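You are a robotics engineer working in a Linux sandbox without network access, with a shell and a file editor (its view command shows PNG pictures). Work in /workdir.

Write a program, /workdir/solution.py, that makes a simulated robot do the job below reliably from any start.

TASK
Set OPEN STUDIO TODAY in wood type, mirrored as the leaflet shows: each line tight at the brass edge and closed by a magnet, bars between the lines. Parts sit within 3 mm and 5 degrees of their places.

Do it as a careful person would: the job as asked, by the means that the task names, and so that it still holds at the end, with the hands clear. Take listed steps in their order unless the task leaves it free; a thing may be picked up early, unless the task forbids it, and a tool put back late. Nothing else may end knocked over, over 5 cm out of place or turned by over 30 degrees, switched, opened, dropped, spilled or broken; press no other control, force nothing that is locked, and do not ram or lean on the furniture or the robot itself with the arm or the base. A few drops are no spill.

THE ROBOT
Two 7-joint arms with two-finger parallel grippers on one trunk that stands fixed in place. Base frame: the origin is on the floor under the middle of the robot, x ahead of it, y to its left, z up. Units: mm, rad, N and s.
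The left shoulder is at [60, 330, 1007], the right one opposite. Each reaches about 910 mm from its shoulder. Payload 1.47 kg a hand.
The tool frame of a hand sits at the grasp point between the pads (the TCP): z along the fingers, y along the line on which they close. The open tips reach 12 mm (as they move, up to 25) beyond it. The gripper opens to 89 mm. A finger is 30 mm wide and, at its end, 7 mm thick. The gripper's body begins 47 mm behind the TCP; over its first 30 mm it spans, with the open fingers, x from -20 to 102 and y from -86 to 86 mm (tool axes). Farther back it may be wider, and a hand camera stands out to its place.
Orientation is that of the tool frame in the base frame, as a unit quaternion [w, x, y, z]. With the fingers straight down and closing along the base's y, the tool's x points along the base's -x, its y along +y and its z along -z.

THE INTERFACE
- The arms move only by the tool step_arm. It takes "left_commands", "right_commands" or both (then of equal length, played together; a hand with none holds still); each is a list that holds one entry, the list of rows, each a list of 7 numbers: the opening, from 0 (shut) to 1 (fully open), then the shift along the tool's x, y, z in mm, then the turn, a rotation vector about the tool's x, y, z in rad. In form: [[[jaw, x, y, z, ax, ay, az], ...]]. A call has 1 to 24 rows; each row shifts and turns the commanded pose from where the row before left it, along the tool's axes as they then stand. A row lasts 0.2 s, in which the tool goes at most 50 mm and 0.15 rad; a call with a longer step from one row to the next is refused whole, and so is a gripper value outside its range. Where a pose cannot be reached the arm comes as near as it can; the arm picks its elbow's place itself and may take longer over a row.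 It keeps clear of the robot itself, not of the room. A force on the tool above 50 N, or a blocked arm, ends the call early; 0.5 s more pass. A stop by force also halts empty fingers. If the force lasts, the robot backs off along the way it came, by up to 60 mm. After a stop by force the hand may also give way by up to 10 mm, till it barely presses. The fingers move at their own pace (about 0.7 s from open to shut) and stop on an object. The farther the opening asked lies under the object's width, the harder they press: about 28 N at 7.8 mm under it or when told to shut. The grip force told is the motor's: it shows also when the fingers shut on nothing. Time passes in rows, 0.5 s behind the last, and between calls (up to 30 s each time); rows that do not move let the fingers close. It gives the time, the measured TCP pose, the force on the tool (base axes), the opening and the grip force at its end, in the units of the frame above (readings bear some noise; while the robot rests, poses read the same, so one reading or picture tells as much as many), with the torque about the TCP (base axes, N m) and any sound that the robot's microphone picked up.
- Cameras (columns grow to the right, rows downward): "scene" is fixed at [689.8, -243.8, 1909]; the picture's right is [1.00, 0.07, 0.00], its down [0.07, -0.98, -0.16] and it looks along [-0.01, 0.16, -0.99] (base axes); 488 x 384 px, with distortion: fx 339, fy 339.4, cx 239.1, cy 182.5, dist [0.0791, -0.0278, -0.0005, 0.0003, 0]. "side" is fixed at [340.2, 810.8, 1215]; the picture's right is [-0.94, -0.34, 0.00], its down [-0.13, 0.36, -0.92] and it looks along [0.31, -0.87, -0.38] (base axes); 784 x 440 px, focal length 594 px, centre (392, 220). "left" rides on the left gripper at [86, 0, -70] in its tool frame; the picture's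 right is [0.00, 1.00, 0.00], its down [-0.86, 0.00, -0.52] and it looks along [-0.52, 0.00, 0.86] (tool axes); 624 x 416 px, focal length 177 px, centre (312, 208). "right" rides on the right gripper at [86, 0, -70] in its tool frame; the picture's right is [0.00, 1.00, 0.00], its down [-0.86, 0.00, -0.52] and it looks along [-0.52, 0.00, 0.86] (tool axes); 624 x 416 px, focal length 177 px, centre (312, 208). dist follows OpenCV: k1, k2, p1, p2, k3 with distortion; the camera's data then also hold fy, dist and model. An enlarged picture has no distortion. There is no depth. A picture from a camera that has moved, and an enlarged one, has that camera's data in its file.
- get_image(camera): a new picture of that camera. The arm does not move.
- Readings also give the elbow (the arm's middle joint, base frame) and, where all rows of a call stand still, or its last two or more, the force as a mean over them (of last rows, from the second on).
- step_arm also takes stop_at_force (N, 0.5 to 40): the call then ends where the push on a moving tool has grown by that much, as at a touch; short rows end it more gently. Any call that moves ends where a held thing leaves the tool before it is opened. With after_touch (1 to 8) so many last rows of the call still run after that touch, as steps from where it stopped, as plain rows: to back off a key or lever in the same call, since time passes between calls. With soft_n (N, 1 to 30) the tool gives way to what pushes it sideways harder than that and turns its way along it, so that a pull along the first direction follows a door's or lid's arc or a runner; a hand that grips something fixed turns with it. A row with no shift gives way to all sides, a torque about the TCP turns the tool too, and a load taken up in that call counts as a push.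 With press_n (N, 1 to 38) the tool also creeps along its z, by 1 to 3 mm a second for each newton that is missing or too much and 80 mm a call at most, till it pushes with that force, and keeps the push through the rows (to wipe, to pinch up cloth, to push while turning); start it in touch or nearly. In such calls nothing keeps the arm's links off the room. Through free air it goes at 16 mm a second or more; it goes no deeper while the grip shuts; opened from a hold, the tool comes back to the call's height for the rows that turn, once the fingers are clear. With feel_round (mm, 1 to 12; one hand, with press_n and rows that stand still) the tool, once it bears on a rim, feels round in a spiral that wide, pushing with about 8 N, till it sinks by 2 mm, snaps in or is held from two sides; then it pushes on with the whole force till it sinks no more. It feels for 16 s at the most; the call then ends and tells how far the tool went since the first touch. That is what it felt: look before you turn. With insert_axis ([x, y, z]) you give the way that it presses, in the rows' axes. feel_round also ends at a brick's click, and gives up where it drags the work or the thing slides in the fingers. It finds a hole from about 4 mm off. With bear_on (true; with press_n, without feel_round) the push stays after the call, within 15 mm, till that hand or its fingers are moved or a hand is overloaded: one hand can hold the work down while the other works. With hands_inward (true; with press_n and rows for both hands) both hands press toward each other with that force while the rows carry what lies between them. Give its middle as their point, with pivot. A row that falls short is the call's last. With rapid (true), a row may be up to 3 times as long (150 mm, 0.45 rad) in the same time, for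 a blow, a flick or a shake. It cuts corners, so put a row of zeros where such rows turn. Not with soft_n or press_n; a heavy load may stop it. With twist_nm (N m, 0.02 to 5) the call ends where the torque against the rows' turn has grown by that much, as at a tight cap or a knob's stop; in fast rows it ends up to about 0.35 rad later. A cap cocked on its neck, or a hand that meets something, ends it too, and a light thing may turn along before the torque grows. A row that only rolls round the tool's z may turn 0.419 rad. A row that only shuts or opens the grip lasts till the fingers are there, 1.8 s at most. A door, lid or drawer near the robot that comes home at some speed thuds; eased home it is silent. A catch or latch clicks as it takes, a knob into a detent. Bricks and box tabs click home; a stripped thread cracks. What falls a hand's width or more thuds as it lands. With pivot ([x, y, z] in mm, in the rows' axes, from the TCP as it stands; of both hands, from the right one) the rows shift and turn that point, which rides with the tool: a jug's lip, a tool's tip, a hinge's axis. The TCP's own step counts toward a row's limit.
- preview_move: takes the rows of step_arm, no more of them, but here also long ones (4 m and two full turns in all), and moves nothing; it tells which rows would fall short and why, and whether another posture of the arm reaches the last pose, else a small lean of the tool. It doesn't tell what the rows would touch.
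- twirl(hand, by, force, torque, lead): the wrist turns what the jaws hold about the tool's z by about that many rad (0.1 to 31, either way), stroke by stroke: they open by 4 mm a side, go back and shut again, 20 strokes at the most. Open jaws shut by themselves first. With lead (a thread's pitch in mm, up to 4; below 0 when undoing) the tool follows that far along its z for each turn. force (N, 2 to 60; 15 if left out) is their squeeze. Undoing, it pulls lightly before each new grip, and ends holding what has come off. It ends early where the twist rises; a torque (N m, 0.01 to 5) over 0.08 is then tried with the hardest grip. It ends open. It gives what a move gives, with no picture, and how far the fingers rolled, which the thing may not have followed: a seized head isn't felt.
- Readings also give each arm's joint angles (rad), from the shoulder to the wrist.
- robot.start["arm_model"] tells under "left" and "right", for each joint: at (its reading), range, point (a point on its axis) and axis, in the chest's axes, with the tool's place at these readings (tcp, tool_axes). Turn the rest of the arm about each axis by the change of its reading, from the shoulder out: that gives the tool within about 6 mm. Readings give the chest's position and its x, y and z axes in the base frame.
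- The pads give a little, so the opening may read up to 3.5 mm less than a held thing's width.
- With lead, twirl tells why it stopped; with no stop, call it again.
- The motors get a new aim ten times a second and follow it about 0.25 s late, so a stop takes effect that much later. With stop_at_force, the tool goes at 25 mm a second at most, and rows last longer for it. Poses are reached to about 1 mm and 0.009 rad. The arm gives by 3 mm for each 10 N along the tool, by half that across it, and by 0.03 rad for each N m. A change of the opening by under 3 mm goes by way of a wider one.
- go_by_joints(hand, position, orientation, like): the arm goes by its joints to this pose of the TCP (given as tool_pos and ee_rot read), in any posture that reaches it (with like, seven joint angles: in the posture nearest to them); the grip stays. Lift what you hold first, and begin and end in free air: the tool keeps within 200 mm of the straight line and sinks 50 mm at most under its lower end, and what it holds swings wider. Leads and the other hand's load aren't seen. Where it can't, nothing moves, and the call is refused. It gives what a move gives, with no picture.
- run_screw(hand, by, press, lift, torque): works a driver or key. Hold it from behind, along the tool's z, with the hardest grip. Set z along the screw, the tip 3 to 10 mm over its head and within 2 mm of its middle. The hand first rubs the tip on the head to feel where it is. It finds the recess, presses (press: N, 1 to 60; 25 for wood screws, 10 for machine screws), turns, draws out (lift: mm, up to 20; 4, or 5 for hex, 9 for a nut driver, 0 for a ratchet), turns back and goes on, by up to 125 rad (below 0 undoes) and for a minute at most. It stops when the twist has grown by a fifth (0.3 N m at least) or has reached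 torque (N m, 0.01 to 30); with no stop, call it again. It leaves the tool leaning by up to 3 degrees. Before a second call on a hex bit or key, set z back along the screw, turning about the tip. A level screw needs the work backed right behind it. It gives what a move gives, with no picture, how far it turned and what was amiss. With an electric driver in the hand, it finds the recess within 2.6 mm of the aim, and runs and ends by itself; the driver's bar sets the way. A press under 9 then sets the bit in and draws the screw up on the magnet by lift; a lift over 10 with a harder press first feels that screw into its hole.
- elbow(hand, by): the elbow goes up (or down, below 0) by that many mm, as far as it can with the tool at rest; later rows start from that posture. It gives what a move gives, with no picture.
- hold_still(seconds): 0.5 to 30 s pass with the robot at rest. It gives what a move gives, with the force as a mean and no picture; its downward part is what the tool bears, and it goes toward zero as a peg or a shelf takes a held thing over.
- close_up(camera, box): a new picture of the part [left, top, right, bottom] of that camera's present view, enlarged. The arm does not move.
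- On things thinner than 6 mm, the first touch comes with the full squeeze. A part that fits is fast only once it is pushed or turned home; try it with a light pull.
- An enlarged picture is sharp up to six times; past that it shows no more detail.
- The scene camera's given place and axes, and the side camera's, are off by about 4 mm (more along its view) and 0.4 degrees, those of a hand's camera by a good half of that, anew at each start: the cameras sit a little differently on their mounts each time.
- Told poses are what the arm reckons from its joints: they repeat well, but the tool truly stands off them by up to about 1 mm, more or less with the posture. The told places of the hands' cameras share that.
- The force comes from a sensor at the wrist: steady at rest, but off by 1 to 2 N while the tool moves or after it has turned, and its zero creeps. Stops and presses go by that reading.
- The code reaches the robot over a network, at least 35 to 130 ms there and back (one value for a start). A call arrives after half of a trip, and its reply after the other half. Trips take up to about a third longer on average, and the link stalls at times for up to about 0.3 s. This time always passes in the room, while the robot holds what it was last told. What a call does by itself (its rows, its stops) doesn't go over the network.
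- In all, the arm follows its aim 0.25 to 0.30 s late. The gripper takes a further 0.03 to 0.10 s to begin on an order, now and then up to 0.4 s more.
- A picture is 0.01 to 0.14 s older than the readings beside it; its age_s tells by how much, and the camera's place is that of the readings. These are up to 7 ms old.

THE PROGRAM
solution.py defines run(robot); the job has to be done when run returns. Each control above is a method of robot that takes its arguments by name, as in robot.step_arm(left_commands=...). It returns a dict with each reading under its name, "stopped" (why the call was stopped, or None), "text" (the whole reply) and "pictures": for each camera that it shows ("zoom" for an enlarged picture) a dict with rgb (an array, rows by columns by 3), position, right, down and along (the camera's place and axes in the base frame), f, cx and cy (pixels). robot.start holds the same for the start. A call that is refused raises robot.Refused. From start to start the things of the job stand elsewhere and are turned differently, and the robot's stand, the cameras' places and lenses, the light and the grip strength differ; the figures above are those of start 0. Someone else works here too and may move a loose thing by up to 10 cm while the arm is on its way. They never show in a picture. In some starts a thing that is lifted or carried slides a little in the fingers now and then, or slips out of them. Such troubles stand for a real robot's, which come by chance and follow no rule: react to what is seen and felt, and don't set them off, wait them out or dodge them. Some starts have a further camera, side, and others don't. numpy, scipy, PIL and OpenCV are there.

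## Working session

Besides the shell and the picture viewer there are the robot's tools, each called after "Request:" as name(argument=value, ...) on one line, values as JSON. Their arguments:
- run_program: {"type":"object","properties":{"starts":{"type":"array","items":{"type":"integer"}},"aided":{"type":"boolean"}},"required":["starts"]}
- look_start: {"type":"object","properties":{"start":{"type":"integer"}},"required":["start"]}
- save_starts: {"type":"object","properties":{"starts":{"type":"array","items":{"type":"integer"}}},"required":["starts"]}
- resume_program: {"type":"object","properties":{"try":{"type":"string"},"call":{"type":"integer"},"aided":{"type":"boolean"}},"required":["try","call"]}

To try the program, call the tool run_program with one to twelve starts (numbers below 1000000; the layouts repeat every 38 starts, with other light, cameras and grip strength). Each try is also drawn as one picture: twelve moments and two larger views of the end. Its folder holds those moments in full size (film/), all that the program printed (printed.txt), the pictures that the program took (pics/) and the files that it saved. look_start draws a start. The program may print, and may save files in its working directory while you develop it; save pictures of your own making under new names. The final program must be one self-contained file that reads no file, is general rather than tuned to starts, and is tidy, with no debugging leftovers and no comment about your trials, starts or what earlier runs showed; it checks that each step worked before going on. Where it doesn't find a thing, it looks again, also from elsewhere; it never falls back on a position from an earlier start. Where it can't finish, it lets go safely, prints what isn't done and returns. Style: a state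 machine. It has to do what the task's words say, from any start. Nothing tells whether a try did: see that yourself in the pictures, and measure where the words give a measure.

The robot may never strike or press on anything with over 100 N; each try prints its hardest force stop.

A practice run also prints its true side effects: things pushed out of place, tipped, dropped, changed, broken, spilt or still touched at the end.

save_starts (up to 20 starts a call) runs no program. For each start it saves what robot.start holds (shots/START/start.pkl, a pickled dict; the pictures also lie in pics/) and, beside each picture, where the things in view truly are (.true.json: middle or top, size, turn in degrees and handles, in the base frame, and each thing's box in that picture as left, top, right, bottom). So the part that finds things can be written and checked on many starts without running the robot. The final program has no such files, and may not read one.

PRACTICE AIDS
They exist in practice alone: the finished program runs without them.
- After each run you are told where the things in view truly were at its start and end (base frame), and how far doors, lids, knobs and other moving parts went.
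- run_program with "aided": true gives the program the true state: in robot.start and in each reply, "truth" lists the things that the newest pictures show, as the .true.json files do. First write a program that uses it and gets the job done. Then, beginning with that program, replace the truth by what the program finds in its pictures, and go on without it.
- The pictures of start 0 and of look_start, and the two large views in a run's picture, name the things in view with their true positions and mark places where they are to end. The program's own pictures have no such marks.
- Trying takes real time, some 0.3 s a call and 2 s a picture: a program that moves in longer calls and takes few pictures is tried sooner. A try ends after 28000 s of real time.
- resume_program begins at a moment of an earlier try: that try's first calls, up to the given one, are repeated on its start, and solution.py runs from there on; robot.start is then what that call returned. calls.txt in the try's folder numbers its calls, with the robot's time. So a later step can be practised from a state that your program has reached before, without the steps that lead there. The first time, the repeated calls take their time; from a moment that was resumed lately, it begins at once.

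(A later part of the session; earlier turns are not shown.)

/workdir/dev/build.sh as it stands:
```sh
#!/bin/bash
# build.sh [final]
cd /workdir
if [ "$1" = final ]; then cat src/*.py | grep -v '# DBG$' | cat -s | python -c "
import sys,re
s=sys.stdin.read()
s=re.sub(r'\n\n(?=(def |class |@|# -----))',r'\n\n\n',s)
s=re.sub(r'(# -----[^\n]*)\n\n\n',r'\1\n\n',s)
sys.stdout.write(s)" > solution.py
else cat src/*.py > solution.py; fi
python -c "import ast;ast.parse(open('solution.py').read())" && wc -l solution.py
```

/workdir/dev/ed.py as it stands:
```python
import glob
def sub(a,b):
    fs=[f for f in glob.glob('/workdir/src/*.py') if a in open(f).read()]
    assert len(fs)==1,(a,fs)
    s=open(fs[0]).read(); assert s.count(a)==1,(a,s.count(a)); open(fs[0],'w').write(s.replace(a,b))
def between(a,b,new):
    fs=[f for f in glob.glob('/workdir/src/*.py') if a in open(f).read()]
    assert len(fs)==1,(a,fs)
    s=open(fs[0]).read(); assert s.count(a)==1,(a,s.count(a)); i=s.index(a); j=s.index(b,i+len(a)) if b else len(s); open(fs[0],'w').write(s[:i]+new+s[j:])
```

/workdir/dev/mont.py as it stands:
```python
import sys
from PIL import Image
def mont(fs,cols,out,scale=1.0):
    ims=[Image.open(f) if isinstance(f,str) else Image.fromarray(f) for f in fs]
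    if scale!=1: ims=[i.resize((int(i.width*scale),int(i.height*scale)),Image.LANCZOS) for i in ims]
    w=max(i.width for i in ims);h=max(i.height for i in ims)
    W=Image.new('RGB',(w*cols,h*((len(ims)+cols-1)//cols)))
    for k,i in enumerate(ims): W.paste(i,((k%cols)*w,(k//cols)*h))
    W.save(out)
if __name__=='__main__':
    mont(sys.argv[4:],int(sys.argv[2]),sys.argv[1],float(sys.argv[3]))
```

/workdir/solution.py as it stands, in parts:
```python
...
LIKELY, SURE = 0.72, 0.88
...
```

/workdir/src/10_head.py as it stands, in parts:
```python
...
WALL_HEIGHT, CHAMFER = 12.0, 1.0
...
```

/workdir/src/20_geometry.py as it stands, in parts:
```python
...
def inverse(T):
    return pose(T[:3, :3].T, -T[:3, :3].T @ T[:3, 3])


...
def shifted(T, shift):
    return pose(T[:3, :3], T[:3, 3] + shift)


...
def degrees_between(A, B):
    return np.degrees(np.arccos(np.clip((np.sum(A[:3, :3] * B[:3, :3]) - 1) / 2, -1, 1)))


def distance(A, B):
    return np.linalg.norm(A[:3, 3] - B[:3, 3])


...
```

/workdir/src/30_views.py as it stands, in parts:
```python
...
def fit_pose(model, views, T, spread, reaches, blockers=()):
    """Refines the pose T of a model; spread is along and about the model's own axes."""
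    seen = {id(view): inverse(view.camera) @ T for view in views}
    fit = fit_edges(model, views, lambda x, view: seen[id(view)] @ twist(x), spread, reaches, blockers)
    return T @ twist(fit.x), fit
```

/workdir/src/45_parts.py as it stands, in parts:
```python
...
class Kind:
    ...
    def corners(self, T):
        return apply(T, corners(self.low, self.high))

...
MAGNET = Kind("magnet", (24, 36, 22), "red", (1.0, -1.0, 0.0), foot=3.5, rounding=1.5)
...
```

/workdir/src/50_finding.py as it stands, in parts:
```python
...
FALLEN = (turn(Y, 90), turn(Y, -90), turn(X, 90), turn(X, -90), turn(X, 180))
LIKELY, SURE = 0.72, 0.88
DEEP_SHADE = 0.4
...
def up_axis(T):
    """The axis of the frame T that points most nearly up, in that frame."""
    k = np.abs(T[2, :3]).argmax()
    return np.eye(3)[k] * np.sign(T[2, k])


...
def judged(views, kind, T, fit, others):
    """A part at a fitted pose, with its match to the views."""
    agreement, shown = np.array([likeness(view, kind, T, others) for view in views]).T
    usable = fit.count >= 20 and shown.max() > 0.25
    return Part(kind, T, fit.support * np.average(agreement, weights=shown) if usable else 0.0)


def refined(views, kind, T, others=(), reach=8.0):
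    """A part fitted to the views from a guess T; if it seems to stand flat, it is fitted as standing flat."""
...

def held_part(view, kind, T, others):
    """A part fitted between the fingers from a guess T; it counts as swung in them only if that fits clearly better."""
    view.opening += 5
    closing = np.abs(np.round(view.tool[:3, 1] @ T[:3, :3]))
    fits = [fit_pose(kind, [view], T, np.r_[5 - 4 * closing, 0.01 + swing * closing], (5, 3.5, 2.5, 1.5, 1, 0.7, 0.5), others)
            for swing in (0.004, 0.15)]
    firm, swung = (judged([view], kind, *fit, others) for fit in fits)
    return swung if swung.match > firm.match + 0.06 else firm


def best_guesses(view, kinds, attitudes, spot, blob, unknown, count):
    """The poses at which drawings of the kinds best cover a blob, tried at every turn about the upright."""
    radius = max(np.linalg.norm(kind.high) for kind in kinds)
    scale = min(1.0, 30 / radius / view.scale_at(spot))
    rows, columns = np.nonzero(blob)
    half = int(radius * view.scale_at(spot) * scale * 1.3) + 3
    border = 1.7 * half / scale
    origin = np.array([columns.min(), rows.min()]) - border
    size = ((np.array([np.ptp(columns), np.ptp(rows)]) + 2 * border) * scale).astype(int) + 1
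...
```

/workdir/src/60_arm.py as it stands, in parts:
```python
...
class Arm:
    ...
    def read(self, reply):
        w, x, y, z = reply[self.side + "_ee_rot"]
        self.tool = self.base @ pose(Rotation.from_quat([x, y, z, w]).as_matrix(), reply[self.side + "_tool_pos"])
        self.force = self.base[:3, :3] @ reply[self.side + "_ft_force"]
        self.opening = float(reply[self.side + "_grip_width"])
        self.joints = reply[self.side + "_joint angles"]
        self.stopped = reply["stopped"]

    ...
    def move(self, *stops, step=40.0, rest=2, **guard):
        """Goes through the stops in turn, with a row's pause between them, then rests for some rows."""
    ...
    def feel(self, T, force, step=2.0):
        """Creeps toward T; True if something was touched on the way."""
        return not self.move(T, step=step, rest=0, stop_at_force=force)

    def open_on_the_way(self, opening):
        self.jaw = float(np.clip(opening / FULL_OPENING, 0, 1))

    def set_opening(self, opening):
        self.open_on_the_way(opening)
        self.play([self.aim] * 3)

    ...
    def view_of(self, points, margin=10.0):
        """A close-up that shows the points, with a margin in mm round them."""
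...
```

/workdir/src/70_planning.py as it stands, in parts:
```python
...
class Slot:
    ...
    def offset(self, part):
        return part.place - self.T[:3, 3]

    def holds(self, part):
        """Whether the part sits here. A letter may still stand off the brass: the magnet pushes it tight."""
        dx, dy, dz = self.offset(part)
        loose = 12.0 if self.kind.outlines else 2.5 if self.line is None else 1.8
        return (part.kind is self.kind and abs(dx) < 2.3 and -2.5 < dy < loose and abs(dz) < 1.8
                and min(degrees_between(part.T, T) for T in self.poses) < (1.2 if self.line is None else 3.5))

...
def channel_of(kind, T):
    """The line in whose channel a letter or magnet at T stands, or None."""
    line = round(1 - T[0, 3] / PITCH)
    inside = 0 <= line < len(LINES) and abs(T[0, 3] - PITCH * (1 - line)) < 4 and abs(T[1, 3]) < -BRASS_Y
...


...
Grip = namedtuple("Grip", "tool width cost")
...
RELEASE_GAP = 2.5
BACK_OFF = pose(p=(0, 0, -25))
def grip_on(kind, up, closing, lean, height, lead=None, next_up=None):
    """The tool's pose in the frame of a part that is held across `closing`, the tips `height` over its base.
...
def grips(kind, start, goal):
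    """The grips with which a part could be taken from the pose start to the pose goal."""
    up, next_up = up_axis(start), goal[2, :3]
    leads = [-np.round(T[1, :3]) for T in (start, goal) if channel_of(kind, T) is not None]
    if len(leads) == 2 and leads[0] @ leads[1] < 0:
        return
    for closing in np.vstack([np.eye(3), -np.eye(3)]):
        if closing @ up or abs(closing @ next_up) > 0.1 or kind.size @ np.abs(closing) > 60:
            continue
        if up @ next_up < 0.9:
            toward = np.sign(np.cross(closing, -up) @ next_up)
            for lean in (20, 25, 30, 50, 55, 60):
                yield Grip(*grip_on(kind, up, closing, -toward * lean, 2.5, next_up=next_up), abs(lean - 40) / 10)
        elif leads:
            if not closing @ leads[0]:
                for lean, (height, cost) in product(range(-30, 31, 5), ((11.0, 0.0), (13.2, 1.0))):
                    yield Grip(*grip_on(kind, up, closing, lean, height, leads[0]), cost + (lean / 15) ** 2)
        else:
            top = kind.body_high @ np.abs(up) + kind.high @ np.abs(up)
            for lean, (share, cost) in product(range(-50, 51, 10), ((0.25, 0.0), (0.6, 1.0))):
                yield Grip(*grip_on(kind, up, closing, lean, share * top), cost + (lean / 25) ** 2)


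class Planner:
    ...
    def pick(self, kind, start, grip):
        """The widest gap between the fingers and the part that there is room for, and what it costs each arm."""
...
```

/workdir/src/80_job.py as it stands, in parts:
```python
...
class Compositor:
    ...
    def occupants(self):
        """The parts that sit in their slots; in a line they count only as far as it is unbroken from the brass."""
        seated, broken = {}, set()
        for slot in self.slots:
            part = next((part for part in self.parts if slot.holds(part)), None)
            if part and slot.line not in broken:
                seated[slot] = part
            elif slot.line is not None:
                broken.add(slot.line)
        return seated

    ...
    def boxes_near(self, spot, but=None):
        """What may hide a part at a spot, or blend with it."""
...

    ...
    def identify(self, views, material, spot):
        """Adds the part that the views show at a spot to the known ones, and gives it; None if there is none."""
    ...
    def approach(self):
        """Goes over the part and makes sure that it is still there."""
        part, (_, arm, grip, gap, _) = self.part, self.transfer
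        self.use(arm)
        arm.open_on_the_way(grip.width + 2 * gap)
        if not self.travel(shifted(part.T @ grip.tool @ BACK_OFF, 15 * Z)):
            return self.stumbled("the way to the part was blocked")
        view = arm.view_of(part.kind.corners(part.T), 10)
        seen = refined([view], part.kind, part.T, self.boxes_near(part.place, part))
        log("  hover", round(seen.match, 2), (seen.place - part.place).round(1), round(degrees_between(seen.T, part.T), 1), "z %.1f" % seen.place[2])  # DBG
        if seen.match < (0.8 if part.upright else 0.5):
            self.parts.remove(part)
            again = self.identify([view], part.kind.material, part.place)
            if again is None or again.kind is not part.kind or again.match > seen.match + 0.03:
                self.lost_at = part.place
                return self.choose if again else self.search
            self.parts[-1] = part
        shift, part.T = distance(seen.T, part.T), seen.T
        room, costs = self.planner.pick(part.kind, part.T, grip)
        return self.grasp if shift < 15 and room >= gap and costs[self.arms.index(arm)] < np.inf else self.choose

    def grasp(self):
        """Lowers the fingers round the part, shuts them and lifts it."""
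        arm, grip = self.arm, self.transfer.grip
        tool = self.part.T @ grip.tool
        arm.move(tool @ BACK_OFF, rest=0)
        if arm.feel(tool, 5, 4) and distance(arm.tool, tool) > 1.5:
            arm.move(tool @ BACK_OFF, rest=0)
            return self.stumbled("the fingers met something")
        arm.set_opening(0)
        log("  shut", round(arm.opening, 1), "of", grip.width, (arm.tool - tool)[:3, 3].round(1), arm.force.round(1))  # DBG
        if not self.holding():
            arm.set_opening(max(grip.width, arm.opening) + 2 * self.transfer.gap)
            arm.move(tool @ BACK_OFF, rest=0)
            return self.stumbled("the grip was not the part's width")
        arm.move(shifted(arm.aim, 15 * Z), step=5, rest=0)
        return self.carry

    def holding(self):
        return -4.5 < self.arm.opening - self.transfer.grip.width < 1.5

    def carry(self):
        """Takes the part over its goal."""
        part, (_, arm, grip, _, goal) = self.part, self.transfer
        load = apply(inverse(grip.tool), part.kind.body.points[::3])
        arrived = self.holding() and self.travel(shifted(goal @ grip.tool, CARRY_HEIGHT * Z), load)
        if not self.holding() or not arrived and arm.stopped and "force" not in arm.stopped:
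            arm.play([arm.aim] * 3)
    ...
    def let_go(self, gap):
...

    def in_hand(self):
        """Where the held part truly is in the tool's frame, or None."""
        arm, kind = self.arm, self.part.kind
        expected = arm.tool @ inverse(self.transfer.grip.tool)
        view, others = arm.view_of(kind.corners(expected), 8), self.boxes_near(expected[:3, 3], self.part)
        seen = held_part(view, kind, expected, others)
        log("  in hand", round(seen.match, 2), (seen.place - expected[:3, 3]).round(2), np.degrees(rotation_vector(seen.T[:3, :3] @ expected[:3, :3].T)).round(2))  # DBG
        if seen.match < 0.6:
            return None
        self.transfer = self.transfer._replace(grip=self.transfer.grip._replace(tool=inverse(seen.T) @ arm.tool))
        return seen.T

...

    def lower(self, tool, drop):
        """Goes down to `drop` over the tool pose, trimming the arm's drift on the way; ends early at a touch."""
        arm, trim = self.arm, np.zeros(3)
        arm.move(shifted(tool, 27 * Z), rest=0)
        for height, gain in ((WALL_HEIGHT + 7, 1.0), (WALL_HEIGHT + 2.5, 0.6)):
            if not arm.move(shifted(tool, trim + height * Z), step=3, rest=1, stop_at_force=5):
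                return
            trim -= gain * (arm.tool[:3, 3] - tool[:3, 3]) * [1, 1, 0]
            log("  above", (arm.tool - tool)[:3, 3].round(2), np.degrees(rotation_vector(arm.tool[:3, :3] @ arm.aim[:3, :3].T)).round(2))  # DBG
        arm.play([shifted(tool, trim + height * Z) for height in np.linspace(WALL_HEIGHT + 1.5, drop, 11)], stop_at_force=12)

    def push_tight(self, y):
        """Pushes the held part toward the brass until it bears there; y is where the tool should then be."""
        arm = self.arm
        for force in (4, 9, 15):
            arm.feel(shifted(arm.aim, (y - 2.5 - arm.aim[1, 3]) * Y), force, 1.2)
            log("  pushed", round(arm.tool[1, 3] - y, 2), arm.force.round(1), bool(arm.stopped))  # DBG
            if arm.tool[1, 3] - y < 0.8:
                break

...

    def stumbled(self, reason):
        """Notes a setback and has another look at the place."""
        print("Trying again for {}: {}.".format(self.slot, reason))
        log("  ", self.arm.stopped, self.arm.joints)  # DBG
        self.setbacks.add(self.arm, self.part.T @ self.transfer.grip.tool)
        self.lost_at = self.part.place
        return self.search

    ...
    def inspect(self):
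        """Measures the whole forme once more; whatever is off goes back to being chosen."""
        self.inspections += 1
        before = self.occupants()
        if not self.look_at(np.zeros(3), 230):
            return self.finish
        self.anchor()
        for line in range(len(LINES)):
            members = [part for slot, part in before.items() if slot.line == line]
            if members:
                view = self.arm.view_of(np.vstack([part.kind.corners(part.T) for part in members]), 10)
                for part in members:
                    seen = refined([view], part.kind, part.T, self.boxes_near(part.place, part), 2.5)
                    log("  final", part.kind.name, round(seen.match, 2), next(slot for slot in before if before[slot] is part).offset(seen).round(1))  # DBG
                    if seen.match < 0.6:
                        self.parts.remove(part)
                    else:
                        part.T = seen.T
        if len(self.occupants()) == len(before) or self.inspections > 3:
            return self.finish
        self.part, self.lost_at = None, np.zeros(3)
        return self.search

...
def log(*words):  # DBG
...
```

View /workdir/pics/a.png

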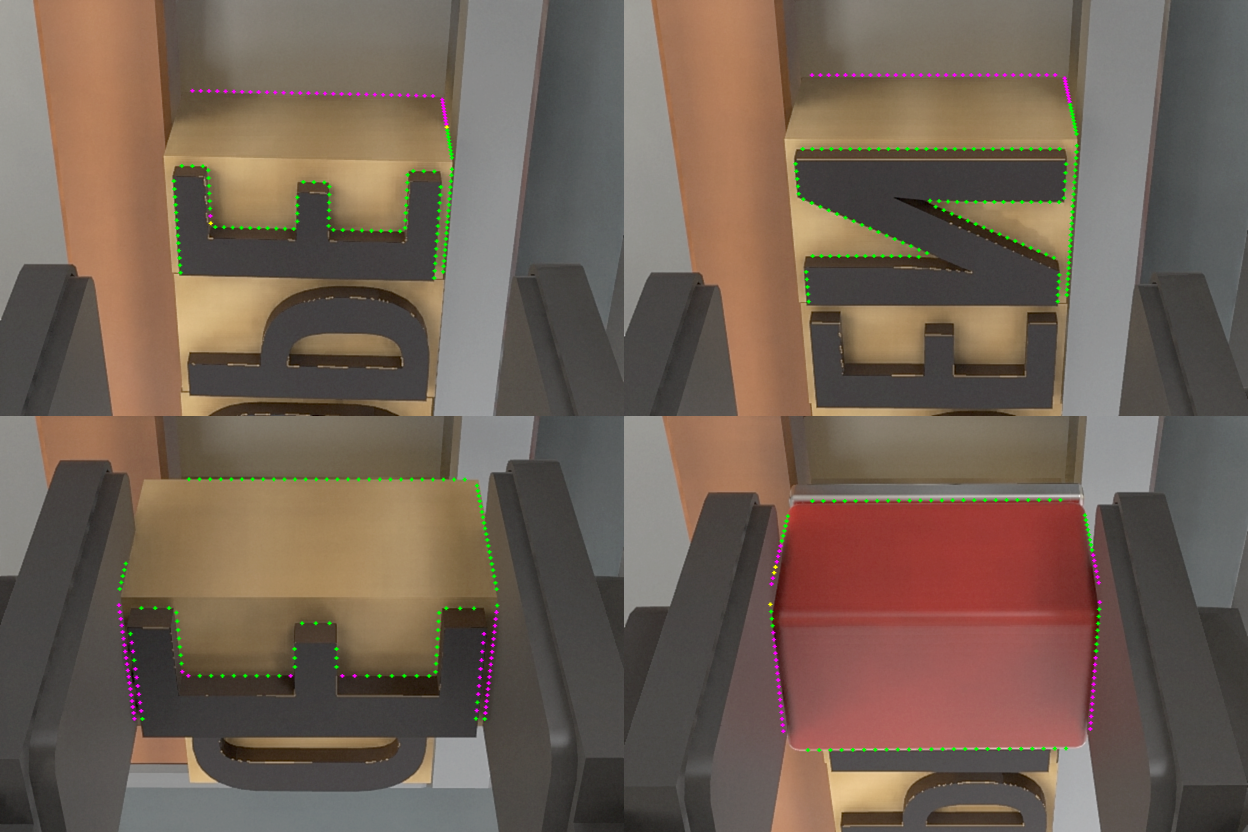

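```bash
cd /workdir && python - <<'E'
exec(open('dev/ed.py').read())
sub('LIKELY, SURE = 0.72, 0.88','PLAUSIBLE, LIKELY, SURE = 0.42, 0.72, 0.88')
between('def held_part(','def best_guesses(','''def held_part(view, kind, T, others):
    """A part fitted between the fingers from a guess T.

    It counts as swung in them only if that fits clearly better; a magnet's outline does not tell.
    """
    view.opening += 5
    closing = np.abs(np.round(view.tool[:3, 1] @ T[:3, :3]))
    spreads = [np.r_[5 - 4 * closing, 0.01 + swing * closing] for swing in (0.004, 0.15)]
    firm, swung = (judged([view], kind, *fit_pose(kind, [view], T, spread, (5, 3.5, 2.5, 1.5, 1, 0.7, 0.5), others), others)
                   for spread in spreads)
    return swung if kind is not MAGNET and swung.match > firm.match + 0.04 else firm


''')
sub('''        if seen.match < 0.6:
            return None''','''        if seen.match < PLAUSIBLE:
            return None''')
sub('''                for lean, (height, cost) in product(range(-30, 31, 5), ((11.0, 0.0), (13.2, 1.0))):
                    yield Grip(*grip_on(kind, up, closing, lean, height, leads[0]), cost + (lean / 15) ** 2)
        else:
            top = kind.body_high @ np.abs(up) + kind.high @ np.abs(up)
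''','''                for lean, (depth, cost) in product(range(-30, 31, 5), ((9.0, 0.0), (6.8, 1.0))):
                    yield Grip(*grip_on(kind, up, closing, lean, top - depth, leads[0]), cost + (lean / 15) ** 2)
        else:
''')
sub('''    up, next_up = up_axis(start), goal[2, :3]
''','''    up, next_up = up_axis(start), goal[2, :3]
    top = (kind.body_high + kind.high) @ np.abs(up)
''')
sub('loose = 12.0 if self.kind.outlines else 2.5 if self.line is None else 1.8','loose = 12.0 if self.kind.outlines else 2.4')
between('''        if seen.match < (0.8 if part.upright else 0.5):''','''    def grasp(self):''','''        if seen.match < (0.8 if part.upright else 0.5):
            self.parts.remove(part)
            again = self.identify([view], part.kind.material, part.place)
            if again and (again.kind is not part.kind or again.match > seen.match + 0.03):
                return self.choose
            if again:
                self.parts.remove(again)
            self.parts.append(part)
            if seen.match < max(PLAUSIBLE, 0.8 - 0.1 * self.attempts[self.slot]):
                return self.stumbled("the part is not where it was")
        shift, part.T = distance(seen.T, part.T), seen.T
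        room, costs = self.planner.pick(part.kind, part.T, grip)
        if shift > 15 or costs[self.arms.index(arm)] == np.inf:
            return self.choose
        self.transfer = self.transfer._replace(gap=min(room, gap))
        return self.grasp

''')
sub('''        tool = self.part.T @ grip.tool
        arm.move(tool @ BACK_OFF, rest=0)
''','''        tool = self.part.T @ grip.tool
        arm.open_on_the_way(grip.width + 2 * self.transfer.gap)
        arm.move(tool @ BACK_OFF, rest=0)
''')
between('''        if slot.line is not None:
            self.push_tight''','''    def lower(self''','''        return self.seat

''')
between('''    def push_tight(self, y):''','''    def stumbled(''','''    def seat(self):
        """Pushes a held letter or magnet toward the brass until it bears there, and lets go of the part."""
        arm, slot, grip = self.arm, self.slot, self.transfer.grip
        y = slot.T[1, 3] + (self.transfer.goal[:3, :3] @ grip.tool[:3, 3])[1]
        for force in (5, 10, 16) if slot.line is not None else ():
            arm.feel(shifted(arm.aim, (y - 4 - arm.aim[1, 3]) * Y), force, 1.2)
            log("  pushed", round(arm.tool[1, 3] - y, 2), arm.force.round(1), bool(arm.stopped))  # DBG
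            if arm.tool[1, 3] - y < 0.6:
                break
        self.part.T = arm.tool @ inverse(grip.tool)
        self.part.T[2, 3] = slot.T[2, 3]
        self.let_go(RELEASE_GAP)
        return self.check

    def measure(self, parts):
        """Sets the poses of parts in the chase anew from one close-up, and forgets those that are not there."""
        view = self.arm.view_of(np.vstack([part.kind.corners(part.T) for part in parts]), 12)
        for part in parts:
            seen = refined([view], part.kind, part.T, self.boxes_near(part.place, part), 2.5)
            log("  measured", part.kind.name, round(seen.match, 2), *[(slot.offset(seen).round(2), round(min(degrees_between(seen.T, T) for T in slot.poses), 1), slot.holds(seen)) for slot in [min(self.slots, key=lambda slot: distance(slot.T, seen.T))]][0])  # DBG
            if seen.match < PLAUSIBLE:
                self.parts.remove(part)
            else:
                part.T = seen.T

    def check(self):
        """Looks whether the part sits in its slot, and whether a magnet has closed its line without a gap."""
        part, slot = self.part, self.slot
        previous = self.slots[self.slots.index(slot) - 1]
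        neighbour = self.occupants().get(previous) if part.kind is MAGNET else None
        self.measure([neighbour, part] if neighbour else [part])
        if part not in self.parts or neighbour and neighbour not in self.parts:
            self.lost_at = part.place
            return self.search
        if neighbour and slot.offset(part)[1] - min(previous.offset(neighbour)[1], 0.3) > 1.0:
            self.attempts[slot] += 1
            if self.attempts[slot] < 4 and channel_of(part.kind, part.T) == slot.line:
                return self.tighten
        return self.choose

    def tighten(self):
        """Takes hold of the magnet where it stands, to push it up to its line."""
        up, closing = Z, np.round(self.transfer.grip.tool[:3, 1])
        lean = np.degrees(np.arcsin(self.transfer.grip.tool[:3, 0] @ up))
        grip = Grip(*grip_on(MAGNET, up, closing, lean, WALL_HEIGHT + 2.5, -np.round(self.part.T[1, :3])), 0.0)
        self.transfer = self.transfer._replace(grip=grip, gap=RELEASE_GAP)
        return self.seat if self.take_hold() is None else self.choose

''')
between('''    def grasp(self):''','''    def holding(self):''','''    def grasp(self):
        """Takes hold of the part and lifts it."""
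        mishap = self.take_hold()
        if mishap:
            return self.stumbled(mishap)
        self.arm.move(shifted(self.arm.aim, 15 * Z), step=5, rest=0)
        return self.carry

    def take_hold(self):
        """Lowers the fingers round the part and shuts them; if that fails, draws back and tells why."""
        _, arm, grip, gap, _ = self.transfer
        tool = self.part.T @ grip.tool
        arm.open_on_the_way(grip.width + 2 * gap)
        arm.move(tool @ BACK_OFF, rest=0)
        if arm.feel(tool, 5, 4) and distance(arm.tool, tool) > 2.5:
            arm.move(tool @ BACK_OFF, rest=0)
            return "the fingers met something"
        arm.set_opening(0)
        log("  shut", round(arm.opening, 1), "of", grip.width, (arm.tool - tool)[:3, 3].round(1), arm.force.round(1))  # DBG
        if not self.holding():
            arm.set_opening(max(grip.width, arm.opening) + 2 * gap)
            arm.move(tool @ BACK_OFF, rest=0)
            return "the grip was not the part's width"
        return None

''')
between('''            if members:
                view = self.arm.view_of(np.vstack([part.kind.corners(part.T) for part in members]), 10)''','''        if len(self.occupants()) == len(before)''','''            if members:
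                self.measure(members)
''')
E
python - <<'E'
exec(open('dev/lib.py').read())
for lean in (-10,10):
    T,_=grip_on(MAGNET,Z,Y,lean,13,X); print(lean,np.degrees(np.arcsin(T[:3,0]@Z)))
E
dev/build.sh
```

```text
-10 -10.0
10 10.0
1825 solution.py
```

Request:
run_program(starts=[8,31,0])

```text
start 8: the program ran to its end; ended at 1065 s after 615 calls; force stops 0; side effects: none; picture: runs/015_start8/film.png
truly, at the start (base frame, mm): spacing bar middle [527.0, -252.0, 764.0], turned 0.0 degrees; spacing bar middle [527.0, 42.0, 764.0], turned 0.0 degrees; letter o block middle [458.0, 186.0, 770.0], turned -93.0 degrees; letter p block middle [600.0, -319.0, 770.0], turned 39.0 degrees; letter e block middle [484.0, 147.0, 770.0], turned -87.0 degrees; letter n block middle [549.0, -531.0, 762.0], turned -128.0 degrees; red block magnet middle [525.0, 331.0, 761.0], turned 62.0 degrees; letter s block middle [668.0, -314.0, 762.0], turned 34.0 degrees; letter t block middle [599.0, 98.0, 770.0], turned -90.0 degrees; letter u block middle [615.0, -384.0, 770.0], turned -137.0 degrees; letter d block middle [464.0, 317.0, 762.0], turned 37.0 degrees; letter i block middle [695.0, -122.0, 762.0], turned -120.0 degrees; letter o block middle [600.0, 213.0, 770.0], turned -32.0 degrees; red block magnet middle [585.0, -438.0, 769.0], turned 99.0 degrees; letter t block middle [542.0, 128.0, 770.0], turned -160.0 degrees; letter o block middle [475.0, -364.0, 770.0], turned 8.0 degrees
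truly, at the end (base frame, mm): spacing bar middle [558.0, -105.0, 768.0], turned 90.0 degrees; spacing bar middle [499.0, -105.0, 768.0], turned 90.0 degrees; letter o block middle [528.0, -77.0, 774.0], turned 90.0 degrees; letter p block middle [587.0, -161.0, 774.0], turned -90.0 degrees; letter e block middle [587.0, -139.0, 774.0], turned -90.0 degrees; letter n block middle [587.0, -115.0, 774.0], turned 90.0 degrees; red block magnet middle [471.0, -61.0, 773.0], turned -89.0 degrees; letter s block middle [528.0, -187.0, 774.0], turned -90.0 degrees; letter t block middle [469.0, -188.0, 774.0], turned -90.0 degrees; letter u block middle [528.0, -141.0, 774.0], turned -90.0 degrees; letter d block middle [470.0, -139.0, 774.0], turned -90.0 degrees; letter i block middle [528.0, -96.0, 774.0], turned 90.0 degrees; letter o block middle [469.0, -164.0, 774.0], turned -90.0 degrees; red block magnet middle [587.0, -89.0, 773.0], turned -90.0 degrees; letter t block middle [528.0, -165.0, 774.0], turned -90.0 degrees; letter o block middle [587.0, -185.0, 774.0], turned -90.0 degrees
Trying again for the magnet of OPEN: the part is not where it was.
All three lines are set and closed.

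start 31: the program ran to its end; ended at 1057 s after 649 calls; force stops 0; side effects: none; picture: runs/015_start31/film.png
truly, at the start (base frame, mm): spacing bar middle [327.0, -302.0, 764.0], turned 0.0 degrees; spacing bar middle [327.0, -8.0, 764.0], turned 0.0 degrees; letter o block middle [318.0, 263.0, 762.0], turned 166.0 degrees; letter p block middle [508.0, -192.0, 762.0], turned 139.0 degrees; letter e block middle [233.0, 129.0, 770.0], turned 136.0 degrees; letter n block middle [299.0, -387.0, 770.0], turned 123.0 degrees; red block magnet middle [399.0, 166.0, 769.0], turned -90.0 degrees; letter s block middle [360.0, -337.0, 770.0], turned 81.0 degrees; letter t block middle [339.0, 187.0, 770.0], turned 167.0 degrees; letter u block middle [450.0, -365.0, 767.0], turned -107.0 degrees; letter d block middle [292.0, 170.0, 770.0], turned 2.0 degrees; letter i block middle [318.0, -553.0, 762.0], turned 158.0 degrees; letter o block middle [372.0, 283.0, 762.0], turned -157.0 degrees; red block magnet middle [399.0, -476.0, 769.0], turned -90.0 degrees; letter t block middle [291.0, 101.0, 770.0], turned -107.0 degrees; letter o block middle [385.0, -554.0, 762.0], turned -176.0 degrees
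truly, at the end (base frame, mm): spacing bar middle [298.0, -157.0, 768.0], turned 90.0 degrees; spacing bar middle [357.0, -157.0, 768.0], turned 90.0 degrees; letter o block middle [269.0, -215.0, 774.0], turned -90.0 degrees; letter p block middle [386.0, -211.0, 774.0], turned -90.0 degrees; letter e block middle [386.0, -190.0, 774.0], turned -90.0 degrees; letter n block middle [386.0, -166.0, 774.0], turned -90.0 degrees; red block magnet middle [327.0, -103.0, 773.0], turned 91.0 degrees; letter s block middle [328.0, -238.0, 774.0], turned -90.0 degrees; letter t block middle [269.0, -239.0, 774.0], turned -90.0 degrees; letter u block middle [327.0, -193.0, 774.0], turned -90.0 degrees; letter d block middle [268.0, -190.0, 774.0], turned -90.0 degrees; letter i block middle [328.0, -148.0, 774.0], turned -90.0 degrees; letter o block middle [327.0, -128.0, 774.0], turned 90.0 degrees; red block magnet middle [386.0, -140.0, 773.0], turned 91.0 degrees; letter t block middle [327.0, -217.0, 774.0], turned -90.0 degrees; letter o block middle [386.0, -236.0, 774.0], turned 90.0 degrees
Trying again for the A of TODAY: the way to the part was blocked.
All three lines are set and closed.

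start 0: the program ran to its end; ended at 998 s after 593 calls; force stops 0; side effects: none; picture: runs/015_start0/film.png
truly, at the start (base frame, mm): spacing bar middle [677.0, -252.0, 764.0], turned 0.0 degrees; spacing bar middle [677.0, 42.0, 764.0], turned 0.0 degrees; letter o block middle [691.0, 321.0, 762.0], turned 6.0 degrees; letter p block middle [823.0, -164.0, 762.0], turned -153.0 degrees; letter e block middle [605.0, 98.0, 770.0], turned -90.0 degrees; letter n block middle [650.0, -297.0, 770.0], turned 115.0 degrees; red block magnet middle [761.0, 228.0, 769.0], turned -68.0 degrees; letter s block middle [859.0, -329.0, 762.0], turned -56.0 degrees; letter t block middle [579.0, 150.0, 770.0], turned 23.0 degrees; letter u block middle [844.0, -521.0, 762.0], turned -97.0 degrees; letter d block middle [662.0, 104.0, 770.0], turned 98.0 degrees; letter i block middle [645.0, -501.0, 762.0], turned 101.0 degrees; letter o block middle [583.0, 207.0, 770.0], turned 171.0 degrees; red block magnet middle [749.0, -426.0, 769.0], turned -90.0 degrees; letter t block middle [660.0, 167.0, 770.0], turned 156.0 degrees; letter o block middle [769.0, -358.0, 770.0], turned 32.0 degrees
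truly, at the end (base frame, mm): spacing bar middle [707.0, -105.0, 768.0], turned 90.0 degrees; spacing bar middle [648.0, -106.0, 768.0], turned -90.0 degrees; letter o block middle [677.0, -77.0, 774.0], turned -90.0 degrees; letter p block middle [736.0, -161.0, 774.0], turned -90.0 degrees; letter e block middle [736.0, -139.0, 774.0], turned -90.0 degrees; letter n block middle [736.0, -115.0, 774.0], turned -90.0 degrees; red block magnet middle [678.0, -52.0, 773.0], turned -90.0 degrees; letter s block middle [677.0, -187.0, 774.0], turned 90.0 degrees; letter t block middle [618.0, -188.0, 774.0], turned -90.0 degrees; letter u block middle [677.0, -142.0, 774.0], turned -90.0 degrees; letter d block middle [677.0, -116.0, 774.0], turned -90.0 degrees; letter i block middle [678.0, -97.0, 774.0], turned -90.0 degrees; letter o block middle [618.0, -164.0, 774.0], turned -90.0 degrees; red block magnet middle [736.0, -89.0, 773.0], turned 90.0 degrees; letter t block middle [677.0, -166.0, 774.0], turned -90.0 degrees; letter o block middle [736.0, -185.0, 774.0], turned 90.0 degrees
Trying again for a bar: the way to the part was blocked.
Trying again for a bar: the way to the part was blocked.
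Trying again for the S of STUDIO: the grip was not the part's width.
Trying again for the T of STUDIO: the way to the part was blocked.
Trying again for the T of STUDIO: the way to the part was blocked.
All three lines are set and closed.
```

```bash
cd /workdir; grep -E "anchor|halt|<-" runs/015_start8/log.txt | cut -c1-150 | awk '{$2=$2};1' | head -80; tail -qn1 runs/015_*/log.txt
```

```text
67 222 a bar <- bar at (1, -147) right cost 0.0 gap 7.0 to [29. 0. 6.] lean 0
75 249 anchor [ 0.17 0.17 -0.95] 0.03 0.89 600
84 272 a bar <- bar at (1, 147) right cost 0.0 gap 7.0 to [-29. 0. 6.] lean 0
92 301 anchor [-0.12 -0.23 0.38] -0.02 0.85 544
101 323 the O of OPEN <- O at (-51, -258) right cost 0.0 gap 7.0 to [ 58. -75. 12.] lean 0
109 351 anchor [ 0.41 -0.47 -0.22] 0.08 0.85 503
119 379 the P of OPEN <- P at (74, -214) right cost 1.0 gap 4.0 to [ 58. -50. 12.] lean 0
127 410 anchor [0.36 0.26 0.23] 0.0 0.88 499
137 440 the E of OPEN <- E at (-42, 252) left cost 0.2 gap 7.0 to [ 58. -28. 12.] lean 5
146 472 anchor [ 0.06 0.17 -0.69] 0.02 0.65 509
156 502 the N of OPEN <- N at (24, -425) right cost 0.0 gap 7.0 to [58. -4. 12.] lean 0
166 545 anchor [-0.53 0.58 -0.54] -0.07 0.83 546
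176 575 the magnet of OPEN <- magnet at (0, 436) left cost 0.1 gap 7.0 to [58. 22. 11.] lean 0
186 612 the magnet of OPEN <- magnet at (59, -332) right cost 0.4 gap 7.0 to [58. 22. 11.] lean 10
196 655 anchor [-0.09 0.2 0.36] -0.01 0.88 403
206 684 the S of STUDIO <- S at (141, -208) right cost 0.0 gap 7.0 to [ 0. -77. 12.] lean 0
215 717 anchor [ 0.62 -1.13 0.3 ] -0.01 0.94 435
222 739 anchor [0.12 0.19 0.06] 0.02 0.94 427
229 759 anchor [ 0.07 0.08 -0.06] 0.02 0.91 431
239 786 the T of STUDIO <- T at (16, 233) right cost 0.2 gap 7.0 to [ 0. -55. 12.] lean 0
247 813 anchor [-0.18 0.3 -0.11] 0.0 0.93 267
257 843 the U of STUDIO <- U at (89, -278) right cost 0.0 gap 7.0 to [ 0. -31. 12.] lean 0
265 866 anchor [-0.03 -0.09 -0.39] -0.05 0.92 405
276 900 the D of STUDIO <- D at (73, 262) left cost 0.2 gap 7.0 to [ 0. -5. 12.] lean 0
286 936 anchor [ 0.64 -0.75 0.35] -0.09 0.88 486
296 967 the I of STUDIO <- I at (168, -17) right cost 0.0 gap 7.0 to [ 0. 15. 12.] lean 0
306 1015 anchor [-0.22 0.32 0.03] -0.05 0.93 425
317 1053 the O of STUDIO <- O at (-68, 291) left cost 0.1 gap 7.0 to [ 0. 34. 12.] lean 0
329 1102 anchor [ 0.29 0.09 -0.4 ] -0.05 0.88 424
339 1137 the magnet of STUDIO <- magnet at (1, -320) right cost 0.0 gap 7.0 to [ 0. 59. 11.] lean 0
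349 1180 anchor [ 0.05 0.23 -0.06] 0.0 0.91 397
360 1222 the T of TODAY <- T at (73, 203) right cost 0.2 gap 7.0 to [-58. -78. 12.] lean 5
368 1246 anchor [-0.11 -1.02 0.41] -0.1 0.85 226
379 1280 the O of TODAY <- O at (75, 318) left cost 0.4 gap 7.0 to [-58. -53. 12.] lean 5
388 1319 halt: None [13.2 27.3 -2.3] 4.0 [3.056, -1.377, -1.606, 1.539, -1.382, 1.454, -0.051] 105 -41
394 1343 the O of TODAY <- O at (73, 318) left cost 1.2 gap 7.0 to [-58. -53. 12.] lean 5
402 1373 halt: None [10.2 34.8 -0.3] 5.4 [3.06, -1.159, -1.81, 1.576, -1.138, 1.265, 3.065] 105 139
408 1397 the O of TODAY <- O at (70, 318) left cost 3.4 gap 7.0 to [-58. -53. 12.] lean 5
416 1423 halt: None [ 9.8 26.6 -1.4] 4.2 [3.058, -1.41, -1.573, 1.538, -1.408, 1.489, -0.038] 105 -41
422 1449 the O of TODAY <- O at (73, 317) left cost 2.8 gap 7.0 to [-58. -53. 12.] lean 20
431 1493 halt: None [-9.9 4.3 4.7] 1.4 [2.913, -1.21, -1.763, 1.768, -1.187, 0.969, -0.148] 154 -46
433 1514 halt: None [ 1.5 1.7 19.9] 0.9 [3.061, -0.777, -2.642, 1.319, -0.398, 1.487, 3.061] 73 165
434 1517 halt: None [ 1.6 3. 24.9] 1.2 [3.047, -0.798, -2.637, 1.347, -0.41, 1.44, 3.067] 76 165
437 1523 the O of TODAY <- O at (72, 318) left cost 4.0 gap 7.0 to [-58. -53. 12.] lean 30
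446 1555 anchor [-0.85 -0.32 0.31] -0.16 0.65 245
456 1587 the D of TODAY <- D at (-59, 422) left cost 0.3 gap 7.0 to [-58. -27. 12.] lean 0
463 1618 halt: None [ 0.3 20.4 -1.4] 6.0 [3.061, -1.414, -1.55, 1.55, -1.412, 1.595, 0.01] 107 -42
469 1642 the D of TODAY <- D at (-63, 423) left cost 0.3 gap 7.0 to [-58. -27. 12.] lean 0
478 1684 halt: None [ 1.7 20.8 -1.2] 10.6 [3.06, -1.363, -1.599, 1.552, -1.365, 1.548, 2.854] 107 138
485 1718 the D of TODAY <- D at (-61, 424) left cost 2.8 gap 7.0 to [-58. -27. 12.] lean 25
494 1755 anchor [0.04 0.31 0.21] -0.03 0.87 172
504 1788 the A of TODAY <- A at (-38, -426) right cost 0.0 gap 7.0 to [-58. -0. 12.] lean 0
513 1819 anchor [0.04 0.28 0.44] 0.06 0.9 373
520 1842 the A of TODAY <- A at (-38, -426) right cost 0.9 gap 7.0 to [-58. -0. 12.] lean 0
530 1892 anchor [ 0.14 0.1 -0.4 ] 0.03 0.85 381
537 1915 anchor [-0.11 -0. 0.05] -0.01 0.83 389
544 1938 anchor [-0.06 -0.04 -0.1 ] -0.02 0.83 389
551 1959 anchor [-0.06 -0.07 0.1 ] -0.0 0.85 390
556 1977 halt: None [-4.7 3.7 7.8] 1.2 [-0.66, 0.607, 1.192, 2.213, -0.777, 0.819, -0.552] 256 62
558 1983 anchor [ 0.23 0.15 -0.04] 0.01 0.82 377
569 2024 the Y of TODAY <- Y at (4, 352) left cost 0.1 gap 7.0 to [-58. 26. 12.] lean 0
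579 2061 anchor [0.51 0.36 0.25] 0.17 0.81 237
589 2092 the magnet of TODAY <- magnet at (88, 431) left cost 1.0 gap 7.0 to [-58. 50. 11.] lean 15
598 2132 anchor [-0.19 -0.22 -0.38] -0.06 0.92 306
611 2175 anchor [ 0.8 -0.3 0.3] 0.17 0.82 471
592 2037   measured magnet 0.99 [ 0.34 -0.97 -0.  ] 0.6 True
648 2282   measured magnet 0.96 [-0.97 -0.7  -0.  ] 0.3 True
614 2180   measured magnet 0.99 [ 1.43 -0.55 -0.  ] 0.1 True
```

View /workdir/runs/015_start8/film.png

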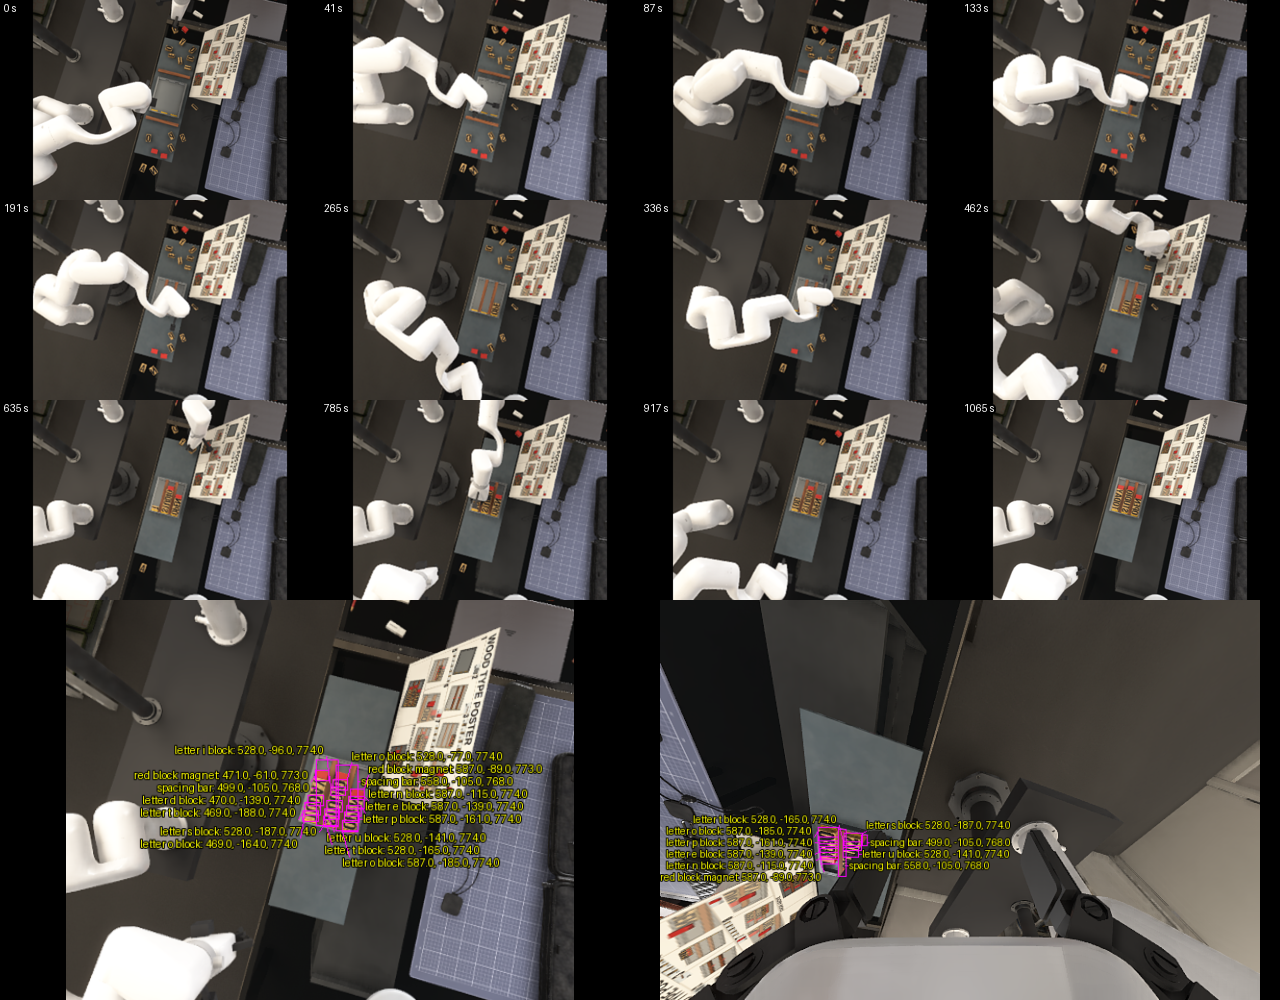

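```bash
cd /workdir && awk '$1>=504 && $1<=569' runs/015_start8/log.txt | cut -c1-130; grep -h halt runs/015_start31/log.txt runs/015_start0/log.txt | cut -c1-200; python - <<'E'
import pickle,numpy as np
st=pickle.load(open('shots/8/start.pkl','rb'))
for s in ('left','right'):
    m=st['arm_model'][s]; print(s,m)
E
```

```text
504 1788   measured D 0.72 [-0.19  0.09  0.  ] 1.1 True
504 1788 the A of TODAY <- A at (-38, -426) right cost 0.0 gap 7.0 to [-58.  -0.  12.] lean 0
507 1800   hover 0.99 [ 0.3  0.  -0. ] 0.2 z -0.5
510 1806   shut 40.0 of 40.0 [ 2.8  1.9 -4.1] [0.1 0.3 0.1]
513 1819   anchor [0.04 0.28 0.44] 0.06 0.9 373
514 1820   in hand 0.03 [ 0.57 -4.86  2.4 ] [ 0.01 -0.03  0.03]
517 1835   down [ 2.8  1.5 -4.7] [ 0.2 -0.2 -0.2]
520 1842 the A of TODAY <- A at (-38, -426) right cost 0.9 gap 7.0 to [-58.  -0.  12.] lean 0
523 1856   hover 1.0 [-0.8  2.1 -0. ] 0.3 z -0.5
526 1865   shut 40.0 of 40.0 [3.5 2.5 0. ] [ 0.  -0.1 -0.2]
530 1892   anchor [ 0.14  0.1  -0.4 ] 0.03 0.85 381
531 1893   in hand 0.8 [ 0.43  2.83 -1.26] [-0.68  0.27 -0.16]
533 1898   above [-4.69  1.73 23.92] [ 0.78 -0.21  1.26]
534 1902   above [ 0.52  0.36 19.12] [ 0.78 -0.21  1.26]
535 1909   lowered [0.22 0.16 5.02] drop 0.6 [-0.4 -0.2 -0.1] False
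537 1915   anchor [-0.11 -0.    0.05] -0.01 0.83 389
538 1916   in hand 0.8 [-0.22  0.07  0.09] [-0.13  0.09 -0.09]
540 1922   above [-4.16  1.86 23.38] [ 0.65 -0.12  1.19]
541 1925   above [-0.16  0.48 18.78] [ 0.65 -0.12  1.19]
542 1932   lowered [-0.65  0.28  4.58] drop 0.8 [-0.5 -0.3 -0.2] False
544 1938   anchor [-0.06 -0.04 -0.1 ] -0.02 0.83 389
545 1939   in hand 0.78 [-0.1  -0.01 -0.03] [-0.27 -0.16 -0.17]
547 1944   above [-3.98  1.68 23.06] [ 0.78 -0.19  1.05]
548 1947   above [-0.27  0.   19.06] [ 0.78 -0.19  1.05]
549 1953   lowered [0.03 0.3  4.16] drop 0.8 [-0.3 -0.1  0. ] False
551 1959   anchor [-0.06 -0.07  0.1 ] -0.0 0.85 390
552 1960   in hand 0.75 [-0.07 -0.32  0.28] [-0.02  0.06  0.  ]
554 1965   above [-3.77  2.05 22.14] [ 0.76 -0.13  1.05]
555 1968   above [-0.76  0.27 18.74] [ 0.76 -0.13  1.05]
556 1977   halt: None [-4.7  3.7  7.8] 1.2 [-0.66, 0.607, 1.192, 2.213, -0.777, 0.819, -0.552] 256 62
556 1977   lowered [-0.47  1.47  8.94] drop 1.1 [-3.9 -1.6  7.8] False
558 1983   anchor [ 0.23  0.15 -0.04] 0.01 0.82 377
559 1985   in hand 0.77 [0.5  0.33 0.12] [-1.26 -0.59 -0.18]
561 1990   above [ 0.47 -1.52 14.73] [ 0.23  0.03 -0.12]
562 1992   above [ 0.06  0.68 10.23] [ 0.23  0.03 -0.12]
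563 2001   lowered [0.66 0.08 0.93] drop 1.6 [-2.4 -2.4  7.5] False
564 2005   pushed 4.64 [-0.2 -0.  -0.2] True
565 2013   pushed -0.36 [1.  6.4 0.3] False
569 2024   measured A 0.79 [-0.14  1.35  0.  ] 0.6 True
569 2024 the Y of TODAY <- Y at (4, 352) left cost 0.1 gap 7.0 to [-58.  26.  12.] lean 0
487 1695   halt: None [ 6.8 -1.1 -5.9] 1.2 [-2.95, 0.838, 2.093, 2.887, -0.866, 0.977, 2.702] 458 -119
498 1731   halt: None [ -16.1 -286.7   -1.5] 91.7 [-2.536, 1.641, 1.909, 2.936, -1.25, 1.712, 0.379] 441 -130
513 1800   halt: None [ 0.3 -1.1  9.4] 0.1 [-2.332, 0.717, 2.679, 3.098, 0.192, 0.529, -1.306] 500 72
611 2152   halt: None [-0.3 -5.   7.1] 1.2 [2.056, 0.63, -0.991, 2.005, 0.614, 0.935, 2.316] 204 157
69  228   halt: None [ -0.7 -17.9   3.8] 0.4 [3.058, -1.457, -1.566, 1.145, -1.627, 1.538, 1.061] 46 -33
76  248   halt: None [-6.2 -6.1 14.6] 15.5 [3.056, -1.449, -1.553, 1.152, -1.604, 1.522, -1.801] 45 147
222  726   halt: None [-3.8 -8.9 -2.9] 5.1 [3.056, -1.442, -1.628, 0.745, -1.379, 1.578, -0.82] 8 71
238  800   halt: None [-2.9 -8.2  0.7] 4.3 [3.061, -1.443, -1.613, 0.735, -1.388, 1.585, 2.15] 8 -109
316 1081   halt: None [ 16.9 -54.3   1.3] 18.2 [3.06, -1.422, -1.571, 1.356, -1.543, 1.511, 1.197] 69 -22
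326 1130   halt: None [ -9.4 -37.   11.1] 15.3 [3.061, -1.419, -1.539, 1.428, -1.557, 1.529, -1.918] 71 158
530 1826   halt: None [ 2.3  5.2 -5.7] 0.9 [0.243, -0.599, -0.614, 2.286, -0.326, 1.375, 0.991] 269 40
left {'at': [1.50011, -0.55571, -1.09066, 2.10853, -0.50178, 1.34303, -2.53858], 'range': [[-3.05433, 3.05433], [-2.02458, 2.05949], [-3.05433, 3.05433], [-0.05236, 3.15905], [-3.05433, 3.05433], [-1.65806, 3.10669], [-3.05433, 3.05433]], 'point': [[60.0, 330.0, 0.0], [60.0, 330.0, 0.0], [49.1, 484.2, 248.9], [97.0, 466.9, 261.7], [405.7, 299.9, 250.5], [405.7, 299.9, 250.5], [468.3, 256.9, 153.5]], 'axis': [[0.0, 0.0, -1.0], [0.9975, 0.0706, 0.0], [0.0372, -0.5262, -0.8496], [0.4075, 0.7843, -0.4679], [-0.8028, 0.5519, 0.2259], [0.5667, 0.824, 0.0008], [-0.0003, -0.0007, 1.0]], 'slides': [False, False, False, False, False, False, False], 'tcp': [468.4, 257.0, 3.7], 'tool_axes': [[-1.0, -0.0006, -0.0003], [-0.0006, 1.0, 0.0007], [0.0003, 0.0007, -1.0]]}
right {'at': [1.43431, -0.50789, -0.83776, 2.07118, -0.3742, 1.43571, -2.42444], 'range': [[-3.05433, 3.05433], [-2.02458, 2.05949], [-3.05433, 3.05433], [-0.05236, 3.15905], [-3.05433, 3.05433], [-1.65806, 3.10669], [-3.05433, 3.05433]], 'point': [[60.0, -330.0, 0.0], [60.0, -330.0, 0.0], [40.6, -471.2, 256.0], [83.5, -446.0, 273.1], [365.3, -238.2, 298.8], [365.3, -238.2, 298.8], [422.8, -188.3, 201.9]], 'axis': [[0.0, 0.0, 1.0], [-0.9907, 0.136, 0.0], [-0.0661, -0.4818, 0.8738], [-0.5746, 0.7343, 0.3614], [0.7475, 0.6507, -0.1337], [-0.6567, 0.7542, -0.001], [0.0015, 0.0, -1.0]], 'slides': [False, False, False, False, False, False, False], 'tcp': [423.0, -188.3, 52.1], 'tool_axes': [[-1.0, 0.0007, -0.0015], [0.0007, 1.0, 0.0], [0.0015, 0.0, -1.0]]}
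```

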